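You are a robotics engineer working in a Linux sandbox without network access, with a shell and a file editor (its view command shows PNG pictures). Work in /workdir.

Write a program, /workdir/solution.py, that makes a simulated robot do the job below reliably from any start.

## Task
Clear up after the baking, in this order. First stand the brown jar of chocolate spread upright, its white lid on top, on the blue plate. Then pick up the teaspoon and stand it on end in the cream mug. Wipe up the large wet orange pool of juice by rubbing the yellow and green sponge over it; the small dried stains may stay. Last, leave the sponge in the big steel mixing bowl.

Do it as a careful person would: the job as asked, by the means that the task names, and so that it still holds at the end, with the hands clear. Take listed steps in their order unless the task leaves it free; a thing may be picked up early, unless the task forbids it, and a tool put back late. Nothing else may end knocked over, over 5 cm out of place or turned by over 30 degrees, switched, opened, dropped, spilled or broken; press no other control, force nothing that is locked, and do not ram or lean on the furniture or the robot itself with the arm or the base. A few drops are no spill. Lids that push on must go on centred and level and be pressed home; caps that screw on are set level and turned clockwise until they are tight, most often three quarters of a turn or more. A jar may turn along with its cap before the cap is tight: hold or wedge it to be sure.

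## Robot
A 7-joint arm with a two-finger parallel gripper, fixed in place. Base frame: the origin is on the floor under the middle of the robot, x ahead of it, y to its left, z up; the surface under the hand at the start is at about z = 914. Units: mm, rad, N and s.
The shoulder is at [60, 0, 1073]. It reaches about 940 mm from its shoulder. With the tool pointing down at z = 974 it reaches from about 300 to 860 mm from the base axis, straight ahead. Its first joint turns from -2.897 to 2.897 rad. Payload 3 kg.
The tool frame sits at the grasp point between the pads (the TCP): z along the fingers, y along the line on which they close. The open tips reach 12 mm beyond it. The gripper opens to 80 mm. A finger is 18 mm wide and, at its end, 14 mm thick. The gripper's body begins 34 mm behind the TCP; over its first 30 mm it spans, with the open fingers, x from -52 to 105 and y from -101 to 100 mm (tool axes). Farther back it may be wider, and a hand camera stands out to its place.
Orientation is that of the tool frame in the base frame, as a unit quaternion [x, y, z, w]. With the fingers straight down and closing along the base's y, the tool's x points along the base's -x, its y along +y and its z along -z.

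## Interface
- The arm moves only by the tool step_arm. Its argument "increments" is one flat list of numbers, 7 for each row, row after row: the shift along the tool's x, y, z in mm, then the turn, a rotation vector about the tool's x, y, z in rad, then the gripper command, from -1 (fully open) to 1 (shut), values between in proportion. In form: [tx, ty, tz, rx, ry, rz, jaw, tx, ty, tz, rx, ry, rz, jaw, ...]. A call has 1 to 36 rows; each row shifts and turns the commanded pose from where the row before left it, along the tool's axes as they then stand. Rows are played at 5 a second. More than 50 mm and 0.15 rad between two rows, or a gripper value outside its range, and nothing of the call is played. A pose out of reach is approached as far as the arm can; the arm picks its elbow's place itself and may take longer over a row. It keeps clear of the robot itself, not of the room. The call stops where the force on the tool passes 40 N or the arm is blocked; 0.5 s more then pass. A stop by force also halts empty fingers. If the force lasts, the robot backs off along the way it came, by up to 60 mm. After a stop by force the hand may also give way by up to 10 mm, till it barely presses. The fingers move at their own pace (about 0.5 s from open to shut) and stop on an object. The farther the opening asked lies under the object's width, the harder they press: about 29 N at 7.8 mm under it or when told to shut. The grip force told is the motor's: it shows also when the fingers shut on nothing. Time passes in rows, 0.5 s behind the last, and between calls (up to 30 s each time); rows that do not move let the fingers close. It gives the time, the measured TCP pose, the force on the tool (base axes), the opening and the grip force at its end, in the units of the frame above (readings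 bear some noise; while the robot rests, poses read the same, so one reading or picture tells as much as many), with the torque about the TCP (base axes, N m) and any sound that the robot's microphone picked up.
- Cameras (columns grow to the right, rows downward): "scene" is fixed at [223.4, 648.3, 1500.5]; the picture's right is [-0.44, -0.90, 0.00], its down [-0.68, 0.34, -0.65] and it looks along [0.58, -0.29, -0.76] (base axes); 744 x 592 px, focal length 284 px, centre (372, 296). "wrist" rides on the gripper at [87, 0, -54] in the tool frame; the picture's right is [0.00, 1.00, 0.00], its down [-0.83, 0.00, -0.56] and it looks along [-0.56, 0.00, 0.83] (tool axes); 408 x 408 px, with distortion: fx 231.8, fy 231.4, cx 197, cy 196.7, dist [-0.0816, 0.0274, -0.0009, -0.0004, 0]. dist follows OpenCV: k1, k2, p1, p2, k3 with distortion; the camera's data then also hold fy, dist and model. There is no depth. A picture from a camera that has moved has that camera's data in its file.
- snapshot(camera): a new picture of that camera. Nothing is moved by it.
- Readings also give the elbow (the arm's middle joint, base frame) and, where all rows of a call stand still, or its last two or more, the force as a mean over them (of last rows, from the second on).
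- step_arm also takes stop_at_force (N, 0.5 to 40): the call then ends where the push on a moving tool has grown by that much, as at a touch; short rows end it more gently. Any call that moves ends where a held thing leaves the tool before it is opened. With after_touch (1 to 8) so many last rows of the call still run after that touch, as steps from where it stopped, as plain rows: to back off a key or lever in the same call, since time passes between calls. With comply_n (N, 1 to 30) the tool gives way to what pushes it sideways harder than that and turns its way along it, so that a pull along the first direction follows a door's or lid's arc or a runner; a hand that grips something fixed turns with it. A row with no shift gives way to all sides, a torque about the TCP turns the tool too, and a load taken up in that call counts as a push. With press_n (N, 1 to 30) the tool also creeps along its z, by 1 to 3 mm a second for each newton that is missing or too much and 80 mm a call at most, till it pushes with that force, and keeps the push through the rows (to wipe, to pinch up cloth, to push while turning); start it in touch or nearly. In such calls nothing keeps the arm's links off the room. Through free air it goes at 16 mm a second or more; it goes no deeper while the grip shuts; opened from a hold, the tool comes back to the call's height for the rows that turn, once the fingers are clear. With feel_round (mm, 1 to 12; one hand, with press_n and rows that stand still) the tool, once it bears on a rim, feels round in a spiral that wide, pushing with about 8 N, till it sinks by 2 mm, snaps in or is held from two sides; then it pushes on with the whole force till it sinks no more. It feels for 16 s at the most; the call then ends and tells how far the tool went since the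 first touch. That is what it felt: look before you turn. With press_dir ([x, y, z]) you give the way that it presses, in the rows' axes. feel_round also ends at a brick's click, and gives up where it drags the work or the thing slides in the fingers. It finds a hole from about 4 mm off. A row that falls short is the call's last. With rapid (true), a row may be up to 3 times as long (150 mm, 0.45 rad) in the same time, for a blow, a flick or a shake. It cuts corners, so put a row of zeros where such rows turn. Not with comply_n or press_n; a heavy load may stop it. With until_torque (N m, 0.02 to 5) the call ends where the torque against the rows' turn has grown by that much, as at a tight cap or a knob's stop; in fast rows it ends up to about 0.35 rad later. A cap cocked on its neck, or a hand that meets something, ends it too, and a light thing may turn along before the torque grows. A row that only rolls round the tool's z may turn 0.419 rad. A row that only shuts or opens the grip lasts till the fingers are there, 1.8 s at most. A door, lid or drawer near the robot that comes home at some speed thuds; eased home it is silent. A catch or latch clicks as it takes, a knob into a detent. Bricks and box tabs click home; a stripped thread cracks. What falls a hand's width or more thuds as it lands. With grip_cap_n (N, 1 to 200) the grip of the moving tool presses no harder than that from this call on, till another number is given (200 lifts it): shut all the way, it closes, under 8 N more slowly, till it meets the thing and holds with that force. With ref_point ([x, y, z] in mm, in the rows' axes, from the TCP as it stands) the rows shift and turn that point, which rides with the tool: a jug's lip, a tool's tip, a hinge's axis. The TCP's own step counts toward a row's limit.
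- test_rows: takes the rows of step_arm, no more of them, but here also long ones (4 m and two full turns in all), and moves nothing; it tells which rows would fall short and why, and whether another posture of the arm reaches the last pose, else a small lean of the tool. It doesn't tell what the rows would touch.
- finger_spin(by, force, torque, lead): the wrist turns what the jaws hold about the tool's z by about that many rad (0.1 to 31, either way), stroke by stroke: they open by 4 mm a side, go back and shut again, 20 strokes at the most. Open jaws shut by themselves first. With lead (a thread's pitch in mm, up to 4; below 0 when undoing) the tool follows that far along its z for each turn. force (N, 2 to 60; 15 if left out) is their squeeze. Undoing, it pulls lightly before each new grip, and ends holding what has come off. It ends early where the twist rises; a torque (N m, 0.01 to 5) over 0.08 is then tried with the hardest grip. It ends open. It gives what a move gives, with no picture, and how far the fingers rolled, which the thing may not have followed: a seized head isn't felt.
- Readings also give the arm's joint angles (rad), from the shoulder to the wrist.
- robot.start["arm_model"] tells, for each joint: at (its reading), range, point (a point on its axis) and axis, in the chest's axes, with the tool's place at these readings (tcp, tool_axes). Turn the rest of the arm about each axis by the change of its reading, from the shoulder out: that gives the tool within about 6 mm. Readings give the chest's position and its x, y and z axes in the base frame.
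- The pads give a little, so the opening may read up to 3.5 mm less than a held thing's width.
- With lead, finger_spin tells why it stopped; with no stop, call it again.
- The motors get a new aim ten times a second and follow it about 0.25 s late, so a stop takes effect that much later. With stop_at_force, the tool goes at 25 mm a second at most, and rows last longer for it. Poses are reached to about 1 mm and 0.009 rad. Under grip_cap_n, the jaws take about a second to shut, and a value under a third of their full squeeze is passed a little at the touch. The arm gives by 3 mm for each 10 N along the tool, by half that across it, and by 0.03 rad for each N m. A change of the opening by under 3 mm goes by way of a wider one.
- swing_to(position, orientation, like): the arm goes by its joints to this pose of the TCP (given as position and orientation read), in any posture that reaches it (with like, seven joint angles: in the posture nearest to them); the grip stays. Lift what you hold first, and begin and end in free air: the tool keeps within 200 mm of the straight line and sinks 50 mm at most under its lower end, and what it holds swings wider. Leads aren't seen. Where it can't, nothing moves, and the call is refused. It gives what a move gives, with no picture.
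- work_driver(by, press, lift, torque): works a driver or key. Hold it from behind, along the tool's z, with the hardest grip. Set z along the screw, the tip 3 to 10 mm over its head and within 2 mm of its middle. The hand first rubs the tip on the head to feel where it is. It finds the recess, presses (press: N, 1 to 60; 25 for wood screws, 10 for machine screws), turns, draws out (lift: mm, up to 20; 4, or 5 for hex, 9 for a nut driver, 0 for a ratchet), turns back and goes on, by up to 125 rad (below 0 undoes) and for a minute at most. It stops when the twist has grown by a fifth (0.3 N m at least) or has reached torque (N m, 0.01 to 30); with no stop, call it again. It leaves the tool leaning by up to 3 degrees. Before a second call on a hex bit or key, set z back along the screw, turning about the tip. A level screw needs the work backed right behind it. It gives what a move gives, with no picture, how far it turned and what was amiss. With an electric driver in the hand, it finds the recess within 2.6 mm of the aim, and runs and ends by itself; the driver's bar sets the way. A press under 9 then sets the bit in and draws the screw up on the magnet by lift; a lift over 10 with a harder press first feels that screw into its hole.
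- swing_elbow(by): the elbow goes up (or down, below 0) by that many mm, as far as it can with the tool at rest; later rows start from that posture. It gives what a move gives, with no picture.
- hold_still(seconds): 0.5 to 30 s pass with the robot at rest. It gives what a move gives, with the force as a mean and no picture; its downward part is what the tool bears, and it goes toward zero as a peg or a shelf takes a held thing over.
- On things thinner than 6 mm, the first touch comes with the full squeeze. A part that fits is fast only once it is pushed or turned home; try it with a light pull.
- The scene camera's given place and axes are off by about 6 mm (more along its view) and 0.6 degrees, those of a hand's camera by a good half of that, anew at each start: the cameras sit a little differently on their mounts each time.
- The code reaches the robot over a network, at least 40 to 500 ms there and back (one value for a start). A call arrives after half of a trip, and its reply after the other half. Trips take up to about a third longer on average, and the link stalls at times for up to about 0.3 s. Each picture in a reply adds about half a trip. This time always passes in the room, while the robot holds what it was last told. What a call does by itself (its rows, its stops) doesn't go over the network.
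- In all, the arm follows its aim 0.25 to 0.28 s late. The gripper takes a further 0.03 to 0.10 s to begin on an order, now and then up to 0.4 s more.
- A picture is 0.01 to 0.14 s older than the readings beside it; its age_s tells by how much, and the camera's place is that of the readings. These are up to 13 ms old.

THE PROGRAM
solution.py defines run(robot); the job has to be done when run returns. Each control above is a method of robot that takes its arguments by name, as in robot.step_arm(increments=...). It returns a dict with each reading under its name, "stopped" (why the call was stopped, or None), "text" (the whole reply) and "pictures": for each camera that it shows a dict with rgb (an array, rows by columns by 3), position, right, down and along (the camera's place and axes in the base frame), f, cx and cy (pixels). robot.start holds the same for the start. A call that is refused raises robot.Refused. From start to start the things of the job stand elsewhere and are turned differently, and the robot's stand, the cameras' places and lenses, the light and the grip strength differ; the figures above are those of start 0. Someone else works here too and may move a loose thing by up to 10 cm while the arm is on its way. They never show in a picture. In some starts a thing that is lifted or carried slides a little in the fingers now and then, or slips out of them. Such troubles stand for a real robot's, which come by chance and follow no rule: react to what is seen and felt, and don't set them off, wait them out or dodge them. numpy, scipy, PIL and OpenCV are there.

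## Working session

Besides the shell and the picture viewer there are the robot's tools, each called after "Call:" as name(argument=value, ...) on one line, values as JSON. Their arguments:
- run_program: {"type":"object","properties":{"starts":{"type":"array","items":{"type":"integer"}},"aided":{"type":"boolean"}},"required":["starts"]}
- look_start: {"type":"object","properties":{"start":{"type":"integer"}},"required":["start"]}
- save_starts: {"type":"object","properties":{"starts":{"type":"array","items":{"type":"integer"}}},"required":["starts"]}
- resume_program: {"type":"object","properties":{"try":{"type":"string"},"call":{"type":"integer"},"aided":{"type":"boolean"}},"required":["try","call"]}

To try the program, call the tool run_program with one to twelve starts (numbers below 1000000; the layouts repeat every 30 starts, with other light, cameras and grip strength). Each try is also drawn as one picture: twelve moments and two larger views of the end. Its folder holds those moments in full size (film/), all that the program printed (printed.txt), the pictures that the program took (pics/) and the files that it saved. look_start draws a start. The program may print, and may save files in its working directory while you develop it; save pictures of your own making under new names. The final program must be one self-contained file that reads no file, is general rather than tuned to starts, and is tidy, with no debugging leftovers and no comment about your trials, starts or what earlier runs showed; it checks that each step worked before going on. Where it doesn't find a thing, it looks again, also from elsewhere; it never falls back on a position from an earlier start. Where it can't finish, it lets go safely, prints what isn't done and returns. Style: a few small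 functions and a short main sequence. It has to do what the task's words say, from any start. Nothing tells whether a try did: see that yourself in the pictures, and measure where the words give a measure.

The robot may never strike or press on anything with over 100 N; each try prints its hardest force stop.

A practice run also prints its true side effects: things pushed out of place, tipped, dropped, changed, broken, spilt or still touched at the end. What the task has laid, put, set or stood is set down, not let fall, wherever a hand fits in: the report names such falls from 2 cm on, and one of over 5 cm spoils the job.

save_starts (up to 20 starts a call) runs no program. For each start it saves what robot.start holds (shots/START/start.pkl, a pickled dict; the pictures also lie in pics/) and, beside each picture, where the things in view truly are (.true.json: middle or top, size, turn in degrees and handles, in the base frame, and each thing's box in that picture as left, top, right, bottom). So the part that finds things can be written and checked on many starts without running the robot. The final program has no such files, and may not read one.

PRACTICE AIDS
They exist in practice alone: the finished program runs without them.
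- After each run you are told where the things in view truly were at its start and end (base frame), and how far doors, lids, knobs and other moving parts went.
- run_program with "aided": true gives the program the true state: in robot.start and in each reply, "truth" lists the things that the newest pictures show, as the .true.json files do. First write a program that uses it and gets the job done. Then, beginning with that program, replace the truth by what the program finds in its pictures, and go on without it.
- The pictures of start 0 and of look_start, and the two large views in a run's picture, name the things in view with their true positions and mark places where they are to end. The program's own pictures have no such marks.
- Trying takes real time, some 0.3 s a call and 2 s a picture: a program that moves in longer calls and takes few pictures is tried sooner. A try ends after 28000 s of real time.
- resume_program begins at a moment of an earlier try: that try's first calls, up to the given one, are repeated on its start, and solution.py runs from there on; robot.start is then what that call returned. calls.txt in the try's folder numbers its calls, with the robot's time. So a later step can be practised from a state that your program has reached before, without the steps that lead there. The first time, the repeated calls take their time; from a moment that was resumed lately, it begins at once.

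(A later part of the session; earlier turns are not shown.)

Call:
run_program(starts=[400,401,402,403,404,405,406,407,408,409,410,411])

```text
start 400: the program ran to its end; ended at 294 s after 163 calls; force stops 0; side effects: none; picture: runs/035_start400/film.png
truly, at the start (base frame, mm): choc spread jar middle [452.0, 212.0, 973.0], turned -45.0 degrees; side plate middle [665.0, -66.0, 924.0], turned -115.0 degrees; teaspoon middle [459.0, 524.0, 921.0], turned 153.0 degrees; mug middle [620.0, 605.0, 961.0], turned 93.0 degrees; sponge middle [276.0, 533.0, 930.0]; steel mixing bowl middle [452.0, 212.0, 976.0], turned -45.0 degrees; lid middle [452.0, 212.0, 1021.0], turned -45.0 degrees; side plate middle [650.0, 354.0, 924.0], turned -45.0 degrees
truly, at the end (base frame, mm): choc spread jar middle [667.0, -66.0, 975.0], turned -79.0 degrees; side plate middle [665.0, -66.0, 924.0], turned -115.0 degrees; teaspoon middle [640.0, 598.0, 985.0], turned -148.0 degrees; mug middle [620.0, 605.0, 961.0], turned 93.0 degrees; sponge middle [455.0, 215.0, 934.0]; steel mixing bowl middle [452.0, 212.0, 976.0], turned -45.0 degrees; side plate middle [650.0, 354.0, 924.0], turned -45.0 degrees
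truly, parts that move: coffee drawer slides from 0 (shut) to 380 (open) mm: 0 at the start, 0 to 0 on the way, 0 at the end; degreaser trigger turns from 0 (shut) to 22 (open) degrees: -0 at the start, -0 to -0 on the way, -0 at the end
All done.

start 401: the program ran to its end; ended at 307 s after 166 calls; force stops 0; side effects: none; picture: runs/035_start401/film.png
truly, at the start (base frame, mm): choc spread jar middle [488.0, 177.0, 973.0], turned -45.0 degrees; side plate middle [663.0, -63.0, 924.0], turned 81.0 degrees; teaspoon middle [307.0, 535.0, 921.0], turned -131.0 degrees; mug middle [676.0, 566.0, 961.0], turned 16.0 degrees; sponge middle [426.0, 393.0, 930.0]; steel mixing bowl middle [488.0, 177.0, 976.0], turned -45.0 degrees; lid middle [488.0, 177.0, 1021.0], turned -45.0 degrees; can lid middle [240.0, 721.0, 1024.0], turned -45.0 degrees; coffee pod middle [255.0, 615.0, 936.0], turned -45.0 degrees; coffee pod middle [308.0, 668.0, 936.0], turned -5.0 degrees
truly, at the end (base frame, mm): choc spread jar middle [662.0, -64.0, 975.0], turned -74.0 degrees; side plate middle [663.0, -63.0, 924.0], turned 81.0 degrees; teaspoon middle [666.0, 580.0, 984.0], turned -102.0 degrees; mug middle [676.0, 566.0, 961.0], turned 16.0 degrees; sponge middle [491.0, 177.0, 934.0]; steel mixing bowl middle [488.0, 177.0, 976.0], turned -45.0 degrees; lid middle [662.0, -64.0, 1024.0], turned -74.0 degrees; side plate middle [686.0, 318.0, 924.0], turned -45.0 degrees
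truly, parts that move: coffee drawer slides from 0 (shut) to 380 (open) mm: 0 at the start, 0 to 0 on the way, 0 at the end; degreaser trigger turns from 0 (shut) to 22 (open) degrees: -0 at the start, -0 to -0 on the way, -0 at the end; utensil drawer slides from 0 (shut) to 380 (open) mm: 0 at the start, 0 to 0 on the way, 0 at the end
All done.

start 402: the program ran to its end; ended at 246 s after 149 calls; force stops 0; side effects: none; picture: runs/035_start402/film.png
truly, at the start (base frame, mm): choc spread jar middle [417.0, 177.0, 973.0], turned -45.0 degrees; side plate middle [611.0, -55.0, 924.0], turned 54.0 degrees; teaspoon middle [359.0, 398.0, 921.0], turned -99.0 degrees; mug middle [599.0, 599.0, 961.0], turned -112.0 degrees; sponge middle [251.0, 517.0, 930.0]; steel mixing bowl middle [417.0, 177.0, 976.0], turned -45.0 degrees; lid middle [417.0, 177.0, 1021.0], turned -45.0 degrees
truly, at the end (base frame, mm): choc spread jar middle [610.0, -56.0, 975.0], turned -77.0 degrees; side plate middle [611.0, -55.0, 924.0], turned 54.0 degrees; teaspoon middle [625.0, 630.0, 986.0], turned -140.0 degrees; mug middle [599.0, 599.0, 961.0], turned -112.0 degrees; sponge middle [420.0, 179.0, 934.0]; steel mixing bowl middle [417.0, 177.0, 976.0], turned -45.0 degrees; lid middle [610.0, -56.0, 1024.0], turned -77.0 degrees; side plate middle [615.0, 318.0, 924.0], turned -45.0 degrees
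truly, parts that move: coffee drawer slides from 0 (shut) to 380 (open) mm: 0 at the start, 0 to 0 on the way, 0 at the end; degreaser trigger turns from 0 (shut) to 22 (open) degrees: -0 at the start, -0 to -0 on the way, -0 at the end
All done.

start 403: the program ran to its end; ended at 300 s after 161 calls; force stops 0; side effects: none; picture: runs/035_start403/film.png
truly, at the start (base frame, mm): choc spread jar middle [488.0, 177.0, 973.0], turned -45.0 degrees; side plate middle [629.0, -70.0, 924.0], turned 135.0 degrees; teaspoon middle [499.0, 470.0, 921.0], turned -68.0 degrees; mug middle [637.0, 502.0, 961.0], turned -131.0 degrees; sponge middle [459.0, 625.0, 930.0]; steel mixing bowl middle [488.0, 177.0, 976.0], turned -45.0 degrees; lid middle [488.0, 177.0, 1021.0], turned -45.0 degrees; side plate middle [686.0, 318.0, 924.0], turned -45.0 degrees
truly, at the end (base frame, mm): choc spread jar middle [627.0, -70.0, 975.0], turned -75.0 degrees; side plate middle [629.0, -70.0, 924.0], turned 135.0 degrees; teaspoon middle [671.0, 525.0, 986.0], turned -149.0 degrees; mug middle [637.0, 502.0, 961.0], turned -131.0 degrees; sponge middle [491.0, 162.0, 934.0]; steel mixing bowl middle [489.0, 160.0, 976.0], turned -46.0 degrees; lid middle [627.0, -70.0, 1024.0], turned -75.0 degrees; side plate middle [686.0, 318.0, 924.0], turned -45.0 degrees
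truly, parts that move: coffee drawer slides from 0 (shut) to 380 (open) mm: 0 at the start, 0 to 0 on the way, 0 at the end; degreaser trigger turns from 0 (shut) to 22 (open) degrees: -0 at the start, -0 to -0 on the way, -0 at the end
All done.

start 404: the program ran to its end; ended at 311 s after 194 calls; force stops 0; side effects: none; picture: runs/035_start404/film.png
truly, at the start (base frame, mm): choc spread jar middle [470.0, -220.0, 973.0], turned -90.0 degrees; side plate middle [446.0, -556.0, 924.0], turned 179.0 degrees; teaspoon middle [583.0, 0.0, 921.0], turned -102.0 degrees; mug middle [856.0, -36.0, 961.0], turned 20.0 degrees; sponge middle [693.0, 97.0, 930.0]; steel mixing bowl middle [470.0, -220.0, 976.0], turned -90.0 degrees; can lid middle [680.0, 340.0, 1024.0], turned -90.0 degrees; coffee pod middle [615.0, 255.0, 936.0], turned -90.0 degrees; lid middle [470.0, -220.0, 1021.0], turned -90.0 degrees; coffee pod middle [690.0, 255.0, 936.0], turned -50.0 degrees; food can middle [680.0, 340.0, 968.0], turned -90.0 degrees; pod jar lid middle [640.0, 440.0, 1028.0], turned -28.0 degrees
truly, at the end (base frame, mm): choc spread jar middle [447.0, -557.0, 975.0], turned -117.0 degrees; side plate middle [446.0, -556.0, 924.0], turned 179.0 degrees; teaspoon middle [863.0, -43.0, 986.0], turned -178.0 degrees; mug middle [856.0, -36.0, 961.0], turned 20.0 degrees; sponge middle [473.0, -222.0, 934.0]; steel mixing bowl middle [470.0, -220.0, 976.0], turned -90.0 degrees; side plate middle [710.0, -260.0, 924.0], turned -90.0 degrees; lid middle [447.0, -557.0, 1024.0], turned -117.0 degrees
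truly, parts that move: degreaser trigger turns from 0 (shut) to 22 (open) degrees: -0 at the start, -0 to -0 on the way, -0 at the end; utensil drawer slides from 0 (shut) to 380 (open) mm: 0 at the start, 0 to 0 on the way, 0 at the end
stand_spoon_in_mug: the arm stopped on its way (stopped in row 7: the held thing left the tool; the commanded pose is now the measured one)
All done.

start 405: the program ran to its end; ended at 290 s after 164 calls; force stops 1, the hardest at 40 N; side effects: none; picture: runs/035_start405/film.png
truly, at the start (base frame, mm): choc spread jar middle [523.0, 212.0, 973.0], turned -45.0 degrees; side plate middle [701.0, -59.0, 924.0], turned 33.0 degrees; teaspoon middle [537.0, 438.0, 921.0], turned -50.0 degrees; mug middle [635.0, 587.0, 961.0], turned 25.0 degrees; sponge middle [460.0, 576.0, 930.0]; steel mixing bowl middle [523.0, 212.0, 976.0], turned -45.0 degrees; lid middle [523.0, 212.0, 1021.0], turned -45.0 degrees
truly, at the end (base frame, mm): choc spread jar middle [703.0, -58.0, 975.0], turned -75.0 degrees; side plate middle [701.0, -59.0, 924.0], turned 33.0 degrees; teaspoon middle [635.0, 595.0, 986.0], turned -130.0 degrees; mug middle [635.0, 587.0, 961.0], turned 25.0 degrees; sponge middle [524.0, 211.0, 934.0]; steel mixing bowl middle [523.0, 212.0, 976.0], turned -45.0 degrees; lid middle [703.0, -58.0, 1024.0], turned -75.0 degrees; side plate middle [721.0, 354.0, 924.0], turned -45.0 degrees
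truly, parts that move: coffee drawer slides from 0 (shut) to 380 (open) mm: 0 at the start, 0 to 0 on the way, 0 at the end; degreaser trigger turns from 0 (shut) to 22 (open) degrees: -0 at the start, -0 to -0 on the way, -0 at the end
All done.

start 406: the program ran to its end; ended at 278 s after 157 calls; force stops 0; side effects: none; picture: runs/035_start406/film.png
truly, at the start (base frame, mm): choc spread jar middle [417.0, 318.0, 973.0], turned -45.0 degrees; side plate middle [637.0, 17.0, 924.0], turned -45.0 degrees; teaspoon middle [321.0, 559.0, 921.0], turned 152.0 degrees; mug middle [595.0, 722.0, 961.0], turned 66.0 degrees; sponge middle [320.0, 707.0, 930.0]; steel mixing bowl middle [417.0, 318.0, 976.0], turned -45.0 degrees; lid middle [417.0, 318.0, 1021.0], turned -45.0 degrees
truly, at the end (base frame, mm): side plate middle [637.0, 17.0, 924.0], turned -45.0 degrees; teaspoon middle [600.0, 726.0, 986.0], turned -118.0 degrees; mug middle [595.0, 722.0, 961.0], turned 66.0 degrees; sponge middle [420.0, 321.0, 934.0]; steel mixing bowl middle [417.0, 318.0, 976.0], turned -45.0 degrees; side plate middle [615.0, 460.0, 924.0], turned -45.0 degrees
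truly, parts that move: coffee drawer slides from 0 (shut) to 380 (open) mm: 0 at the start, 0 to 0 on the way, 0 at the end; degreaser trigger turns from 0 (shut) to 22 (open) degrees: -0 at the start, -0 to -0 on the way, -0 at the end
All done.

start 407: the program ran to its end; ended at 326 s after 165 calls; force stops 0; side effects: none; picture: runs/035_start407/film.png
truly, at the start (base frame, mm): choc spread jar middle [470.0, -220.0, 973.0], turned -90.0 degrees; side plate middle [468.0, -533.0, 924.0], turned 15.0 degrees; teaspoon middle [582.0, 0.0, 921.0], turned -94.0 degrees; mug middle [829.0, 83.0, 961.0], turned -175.0 degrees; sponge middle [675.0, 126.0, 930.0]; steel mixing bowl middle [470.0, -220.0, 976.0], turned -90.0 degrees; lid middle [470.0, -220.0, 1021.0], turned -90.0 degrees; side plate middle [710.0, -260.0, 924.0], turned -90.0 degrees
truly, at the end (base frame, mm): choc spread jar middle [469.0, -534.0, 975.0], turned -114.0 degrees; side plate middle [468.0, -533.0, 924.0], turned 15.0 degrees; teaspoon middle [871.0, 84.0, 986.0], turned -179.0 degrees; mug middle [829.0, 83.0, 961.0], turned -175.0 degrees; sponge middle [473.0, -223.0, 934.0]; steel mixing bowl middle [470.0, -220.0, 976.0], turned -90.0 degrees; lid middle [469.0, -534.0, 1024.0], turned -114.0 degrees; side plate middle [710.0, -260.0, 924.0], turned -90.0 degrees
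truly, parts that move: coffee drawer slides from 0 (shut) to 380 (open) mm: 0 at the start, 0 to 0 on the way, 0 at the end; utensil drawer slides from 0 (shut) to 380 (open) mm: 0 at the start, 0 to 0 on the way, 0 at the end; degreaser trigger turns from 0 (shut) to 22 (open) degrees: -0 at the start, -0 to -0 on the way, -0 at the end
All done.

start 408: the program ran to its end; ended at 309 s after 193 calls; force stops 0; side effects: none; picture: runs/035_start408/film.png
truly, at the start (base frame, mm): choc spread jar middle [453.0, 212.0, 973.0], turned -45.0 degrees; side plate middle [669.0, -45.0, 924.0], turned -158.0 degrees; teaspoon middle [450.0, 489.0, 921.0], turned -151.0 degrees; mug middle [534.0, 644.0, 961.0], turned -17.0 degrees; sponge middle [312.0, 544.0, 930.0]; steel mixing bowl middle [453.0, 212.0, 976.0], turned -45.0 degrees; lid middle [453.0, 212.0, 1021.0], turned -45.0 degrees
truly, at the end (base frame, mm): choc spread jar middle [669.0, -47.0, 975.0], turned -78.0 degrees; side plate middle [669.0, -45.0, 924.0], turned -158.0 degrees; teaspoon middle [529.0, 666.0, 984.0], turned -125.0 degrees; mug middle [534.0, 644.0, 961.0], turned -17.0 degrees; sponge middle [453.0, 212.0, 934.0]; steel mixing bowl middle [453.0, 212.0, 976.0], turned -45.0 degrees; side plate middle [651.0, 354.0, 924.0], turned -45.0 degrees; lid middle [669.0, -47.0, 1024.0], turned -78.0 degrees
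truly, parts that move: coffee drawer slides from 0 (shut) to 380 (open) mm: 0 at the start, 0 to 0 on the way, 0 at the end; degreaser trigger turns from 0 (shut) to 22 (open) degrees: -0 at the start, -0 to -0 on the way, -0 at the end
stand_spoon_in_mug: the arm stopped on its way (stopped in row 7: the held thing left the tool; the commanded pose is now the measured one)
All done.

start 409: the program ran to its end; ended at 305 s after 141 calls; force stops 0; side effects: none; picture: runs/035_start409/film.png
truly, at the start (base frame, mm): choc spread jar middle [523.0, 212.0, 973.0], turned -45.0 degrees; side plate middle [742.0, -31.0, 924.0], turned -153.0 degrees; teaspoon middle [430.0, 560.0, 921.0], turned 6.0 degrees; mug middle [595.0, 608.0, 961.0], turned -159.0 degrees; sponge middle [224.0, 541.0, 930.0]; steel mixing bowl middle [523.0, 212.0, 976.0], turned -45.0 degrees; coffee pod middle [290.0, 651.0, 936.0], turned -45.0 degrees; lid middle [523.0, 212.0, 1021.0], turned -45.0 degrees; can lid middle [276.0, 757.0, 1024.0], turned -45.0 degrees; coffee pod middle [343.0, 704.0, 936.0], turned -5.0 degrees; food can middle [276.0, 757.0, 968.0], turned -45.0 degrees; pod jar lid middle [177.0, 799.0, 1028.0], turned 17.0 degrees
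truly, at the end (base frame, mm): choc spread jar middle [740.0, -29.0, 975.0], turned -72.0 degrees; side plate middle [742.0, -31.0, 924.0], turned -153.0 degrees; teaspoon middle [628.0, 632.0, 986.0], turned -129.0 degrees; mug middle [595.0, 608.0, 961.0], turned -159.0 degrees; sponge middle [528.0, 213.0, 934.0]; steel mixing bowl middle [523.0, 212.0, 976.0], turned -45.0 degrees; lid middle [740.0, -29.0, 1024.0], turned -72.0 degrees; side plate middle [721.0, 354.0, 924.0], turned -45.0 degrees
truly, parts that move: utensil drawer slides from 0 (shut) to 380 (open) mm: 0 at the start, 0 to 0 on the way, 0 at the end; coffee drawer slides from 0 (shut) to 380 (open) mm: 0 at the start, 0 to 0 on the way, 0 at the end; degreaser trigger turns from 0 (shut) to 22 (open) degrees: -0 at the start, -0 to -0 on the way, -0 at the end
All done.

start 410: the program ran to its end; ended at 361 s after 214 calls; force stops 0; side effects: none; picture: runs/035_start410/film.png
truly, at the start (base frame, mm): choc spread jar middle [346.0, 318.0, 973.0], turned -45.0 degrees; side plate middle [572.0, 80.0, 924.0], turned 24.0 degrees; teaspoon middle [247.0, 622.0, 921.0], turned 99.0 degrees; mug middle [564.0, 721.0, 961.0], turned -73.0 degrees; sponge middle [78.0, 658.0, 930.0]; steel mixing bowl middle [346.0, 318.0, 976.0], turned -45.0 degrees; lid middle [346.0, 318.0, 1021.0], turned -45.0 degrees
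truly, at the end (base frame, mm): choc spread jar middle [573.0, 82.0, 975.0], turned -84.0 degrees; side plate middle [572.0, 80.0, 924.0], turned 24.0 degrees; teaspoon middle [571.0, 751.0, 983.0], turned -124.0 degrees; mug middle [564.0, 721.0, 961.0], turned -73.0 degrees; sponge middle [354.0, 327.0, 937.0]; steel mixing bowl middle [346.0, 318.0, 976.0], turned -45.0 degrees; lid middle [573.0, 82.0, 1024.0], turned -84.0 degrees; side plate middle [544.0, 460.0, 924.0], turned -45.0 degrees
truly, parts that move: degreaser trigger turns from 0 (shut) to 22 (open) degrees: -0 at the start, -0 to -0 on the way, -0 at the end
stand_spoon_in_mug: the spoon is no longer under the hand
All done.

start 411: the program ran to its end; ended at 272 s after 148 calls; force stops 0; side effects: none; picture: runs/035_start411/film.png
truly, at the start (base frame, mm): choc spread jar middle [453.0, 141.0, 973.0], turned -45.0 degrees; side plate middle [662.0, -148.0, 924.0], turned -119.0 degrees; teaspoon middle [363.0, 402.0, 921.0], turned 29.0 degrees; mug middle [545.0, 500.0, 961.0], turned 54.0 degrees; sponge middle [385.0, 590.0, 930.0]; steel mixing bowl middle [453.0, 141.0, 976.0], turned -45.0 degrees; lid middle [453.0, 141.0, 1021.0], turned -45.0 degrees
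truly, at the end (base frame, mm): choc spread jar middle [663.0, -151.0, 975.0], turned -79.0 degrees; side plate middle [662.0, -148.0, 924.0], turned -119.0 degrees; teaspoon middle [554.0, 499.0, 986.0], turned -145.0 degrees; mug middle [545.0, 500.0, 961.0], turned 54.0 degrees; sponge middle [452.0, 139.0, 934.0]; steel mixing bowl middle [453.0, 141.0, 976.0], turned -45.0 degrees; side plate middle [651.0, 283.0, 924.0], turned -45.0 degrees; lid middle [663.0, -151.0, 1024.0], turned -79.0 degrees
truly, parts that move: coffee drawer slides from 0 (shut) to 380 (open) mm: 0 at the start, 0 to 0 on the way, 0 at the end; degreaser trigger turns from 0 (shut) to 22 (open) degrees: -0 at the start, -0 to -0 on the way, -0 at the end; utensil drawer slides from 0 (shut) to 380 (open) mm: 0 at the start, 0 to 0 on the way, 0 at the end
All done.
```

```bash
cd /workdir; ls runs/035_start400 runs/035_start400/film; ls runs/035_start400/pics | tail -8; grep -n -i "stop\|force" runs/035_start405/calls.txt | head -5; python3 -c "
from PIL import Image;import glob
for f in sorted(glob.glob('runs/035_start400/film/*'))[-3:]: print(f,Image.open(f).size if f.endswith(('png','jpg')) else '')"
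```

```text
runs/035_start400:
calls.txt
film
film.png
pics
printed.txt
solution.py

runs/035_start400/film:
00_0s.png
01_12s.png
02_35s.png
03_51s.png
04_73s.png
05_92s.png
06_117s.png
07_143s.png
08_170s.png
09_203s.png
10_253s.png
11_294s.png
185_wrist.json
185_wrist.png
187_wrist.json
187_wrist.png
189_wrist.json
189_wrist.png
195_wrist.json
195_wrist.png
runs/035_start400/film/09_203s.png (640, 400)
runs/035_start400/film/10_253s.png (640, 400)
runs/035_start400/film/11_294s.png (640, 400)
```

```bash
cd /workdir; md5sum solution.py; ls runs | tail -15; ls runs/035_start400 runs/035_start400/film; ls runs/035_start400/pics | tail -12; cat runs/035_start400/printed.txt
```

```text
a3c41e9dff8169f544696bad1e11024c  solution.py
034_start384
034_start385
034_start386
035_start400
035_start401
035_start402
035_start403
035_start404
035_start405
035_start406
035_start407
035_start408
035_start409
035_start410
035_start411
runs/035_start400:
calls.txt
film
film.png
pics
printed.txt
solution.py

runs/035_start400/film:
00_0s.png
01_12s.png
02_35s.png
03_51s.png
04_73s.png
05_92s.png
06_117s.png
07_143s.png
08_170s.png
09_203s.png
10_253s.png
11_294s.png
154_wrist.json
154_wrist.png
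159_wrist.json
159_wrist.png
185_wrist.json
185_wrist.png
187_wrist.json
187_wrist.png
189_wrist.json
189_wrist.png
195_wrist.json
195_wrist.png
All done.
```

```bash
cd /workdir; python3 -c "
from PIL import Image
import glob
im=Image.open('runs/035_start400/film.png'); print(im.size)
"; cat > dev/mont.py <<'E'
import sys,glob
from PIL import Image, ImageDraw
run=sys.argv[1]; out=sys.argv[2]; starts=sys.argv[3:]
ims=[]
for s in starts:
    f=sorted(glob.glob(f'runs/{run}_start{s}/film/11_*.png'))[0]
    im=Image.open(f).convert('RGB'); ImageDraw.Draw(im).text((5,5),s,fill=(255,0,0)); ims.append(im)
w,h=ims[0].size
M=Image.new('RGB',(w*2,h*((len(ims)+1)//2)))
for i,im in enumerate(ims): M.paste(im,((i%2)*w,(i//2)*h))
M.save(out)
E
python3 dev/mont.py 035 /tmp/m1.png 400 401 402 403 404 405; python3 dev/mont.py 035 /tmp/m2.png 406 407 408 409 410 411
```

```text
(1280, 1000)
```

View /workdir/runs/035_start406/film.png

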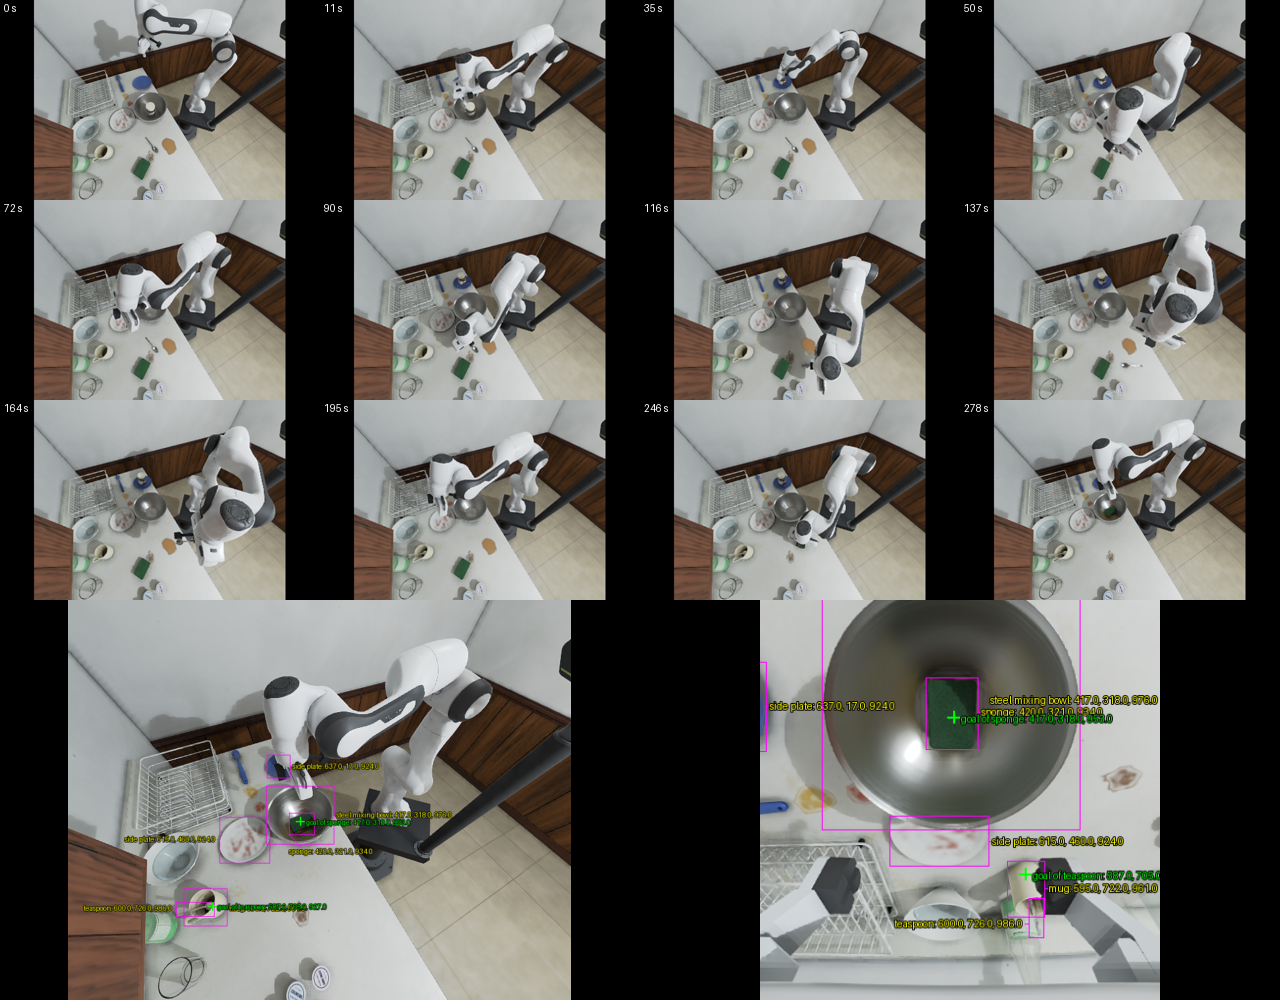

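View /tmp/m1.png

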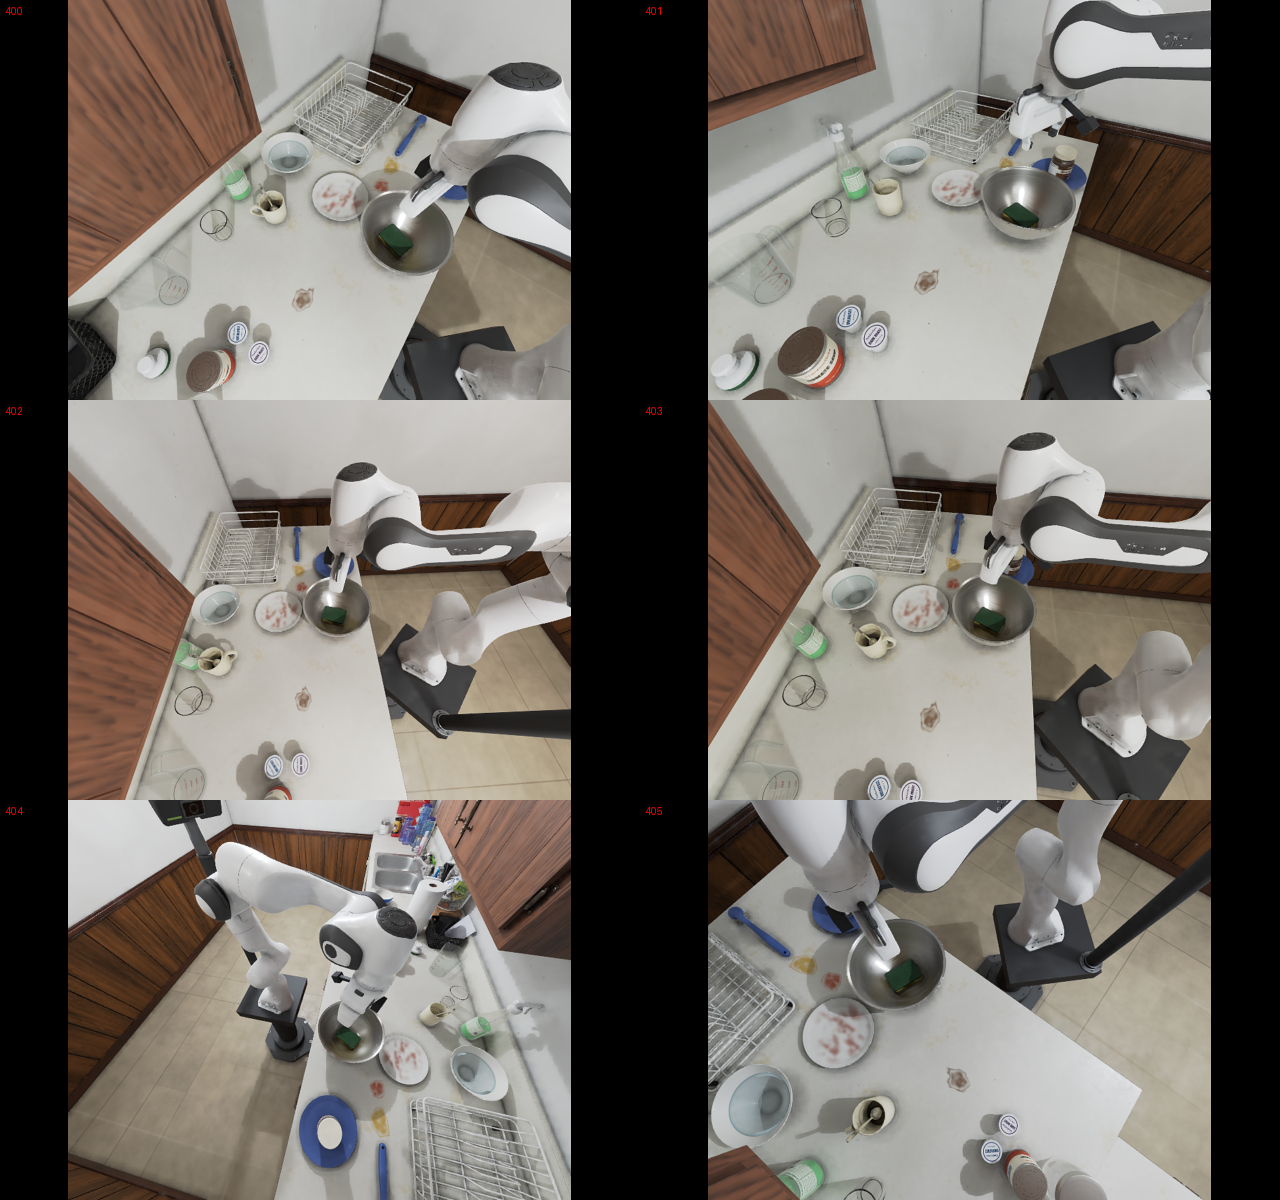

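View /tmp/m2.png

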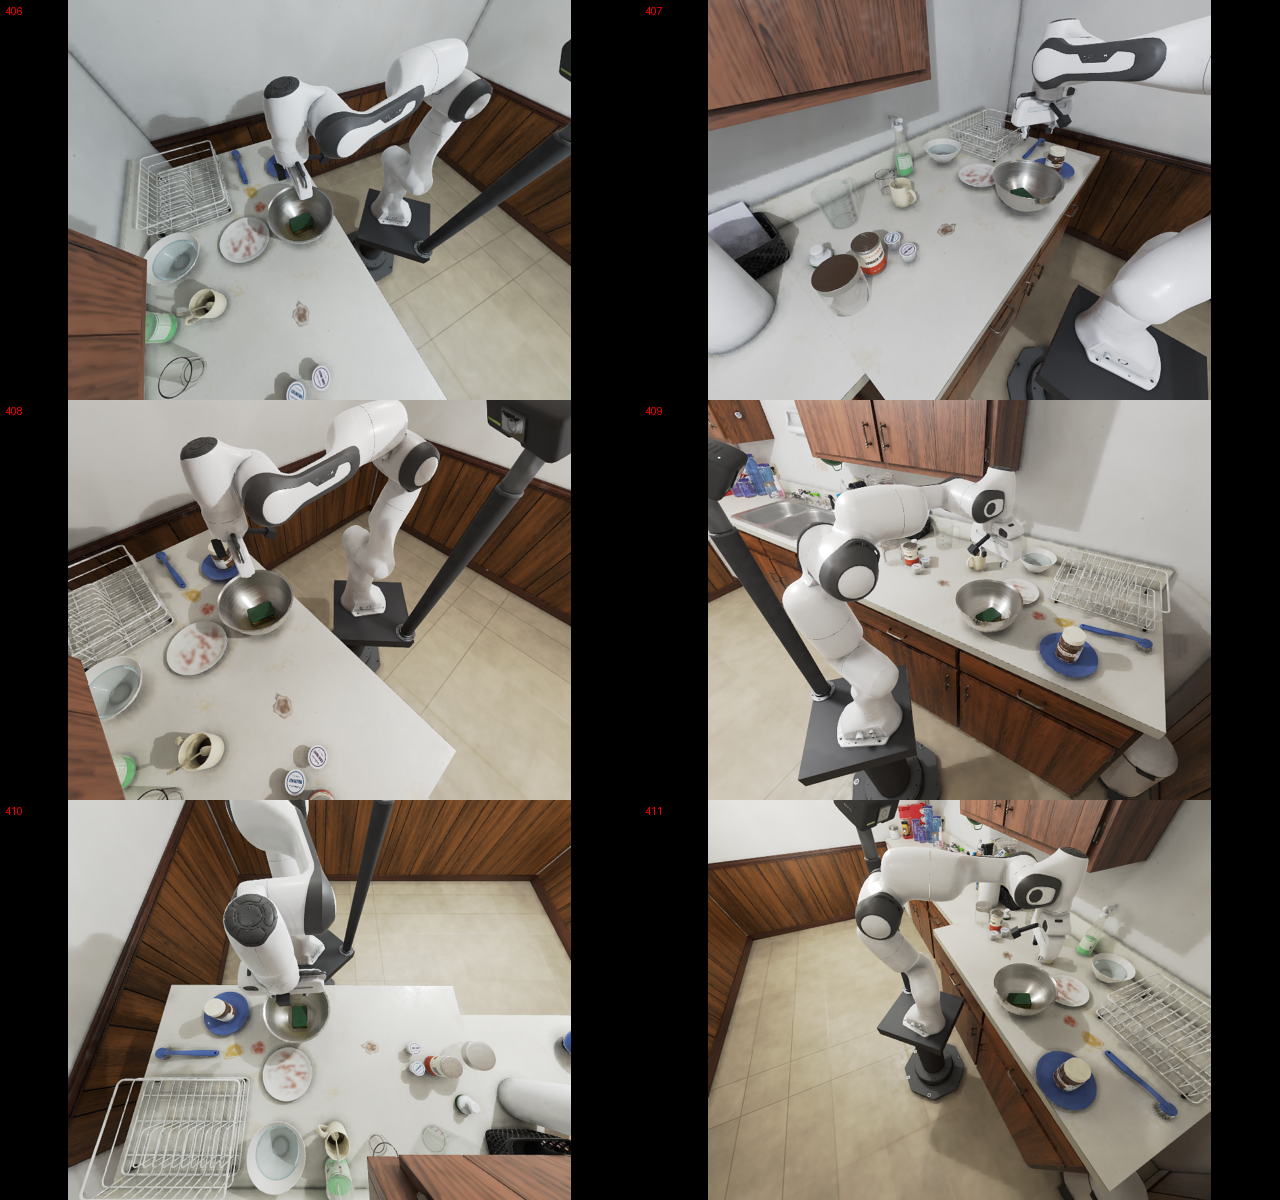

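```bash
cd /workdir; cat runs/035_start405/printed.txt; head -5 runs/035_start405/calls.txt; grep -n -i -E "stop|force" runs/035_start405/calls.txt | head -40; wc -l runs/035_start405/calls.txt
```

```text
All done.
1 0.1 s snapshot
2 2.3 s step_arm
3 4.5 s swing_to
4 8.9 s step_arm
5 9.1 s snapshot
164 runs/035_start405/calls.txt
```

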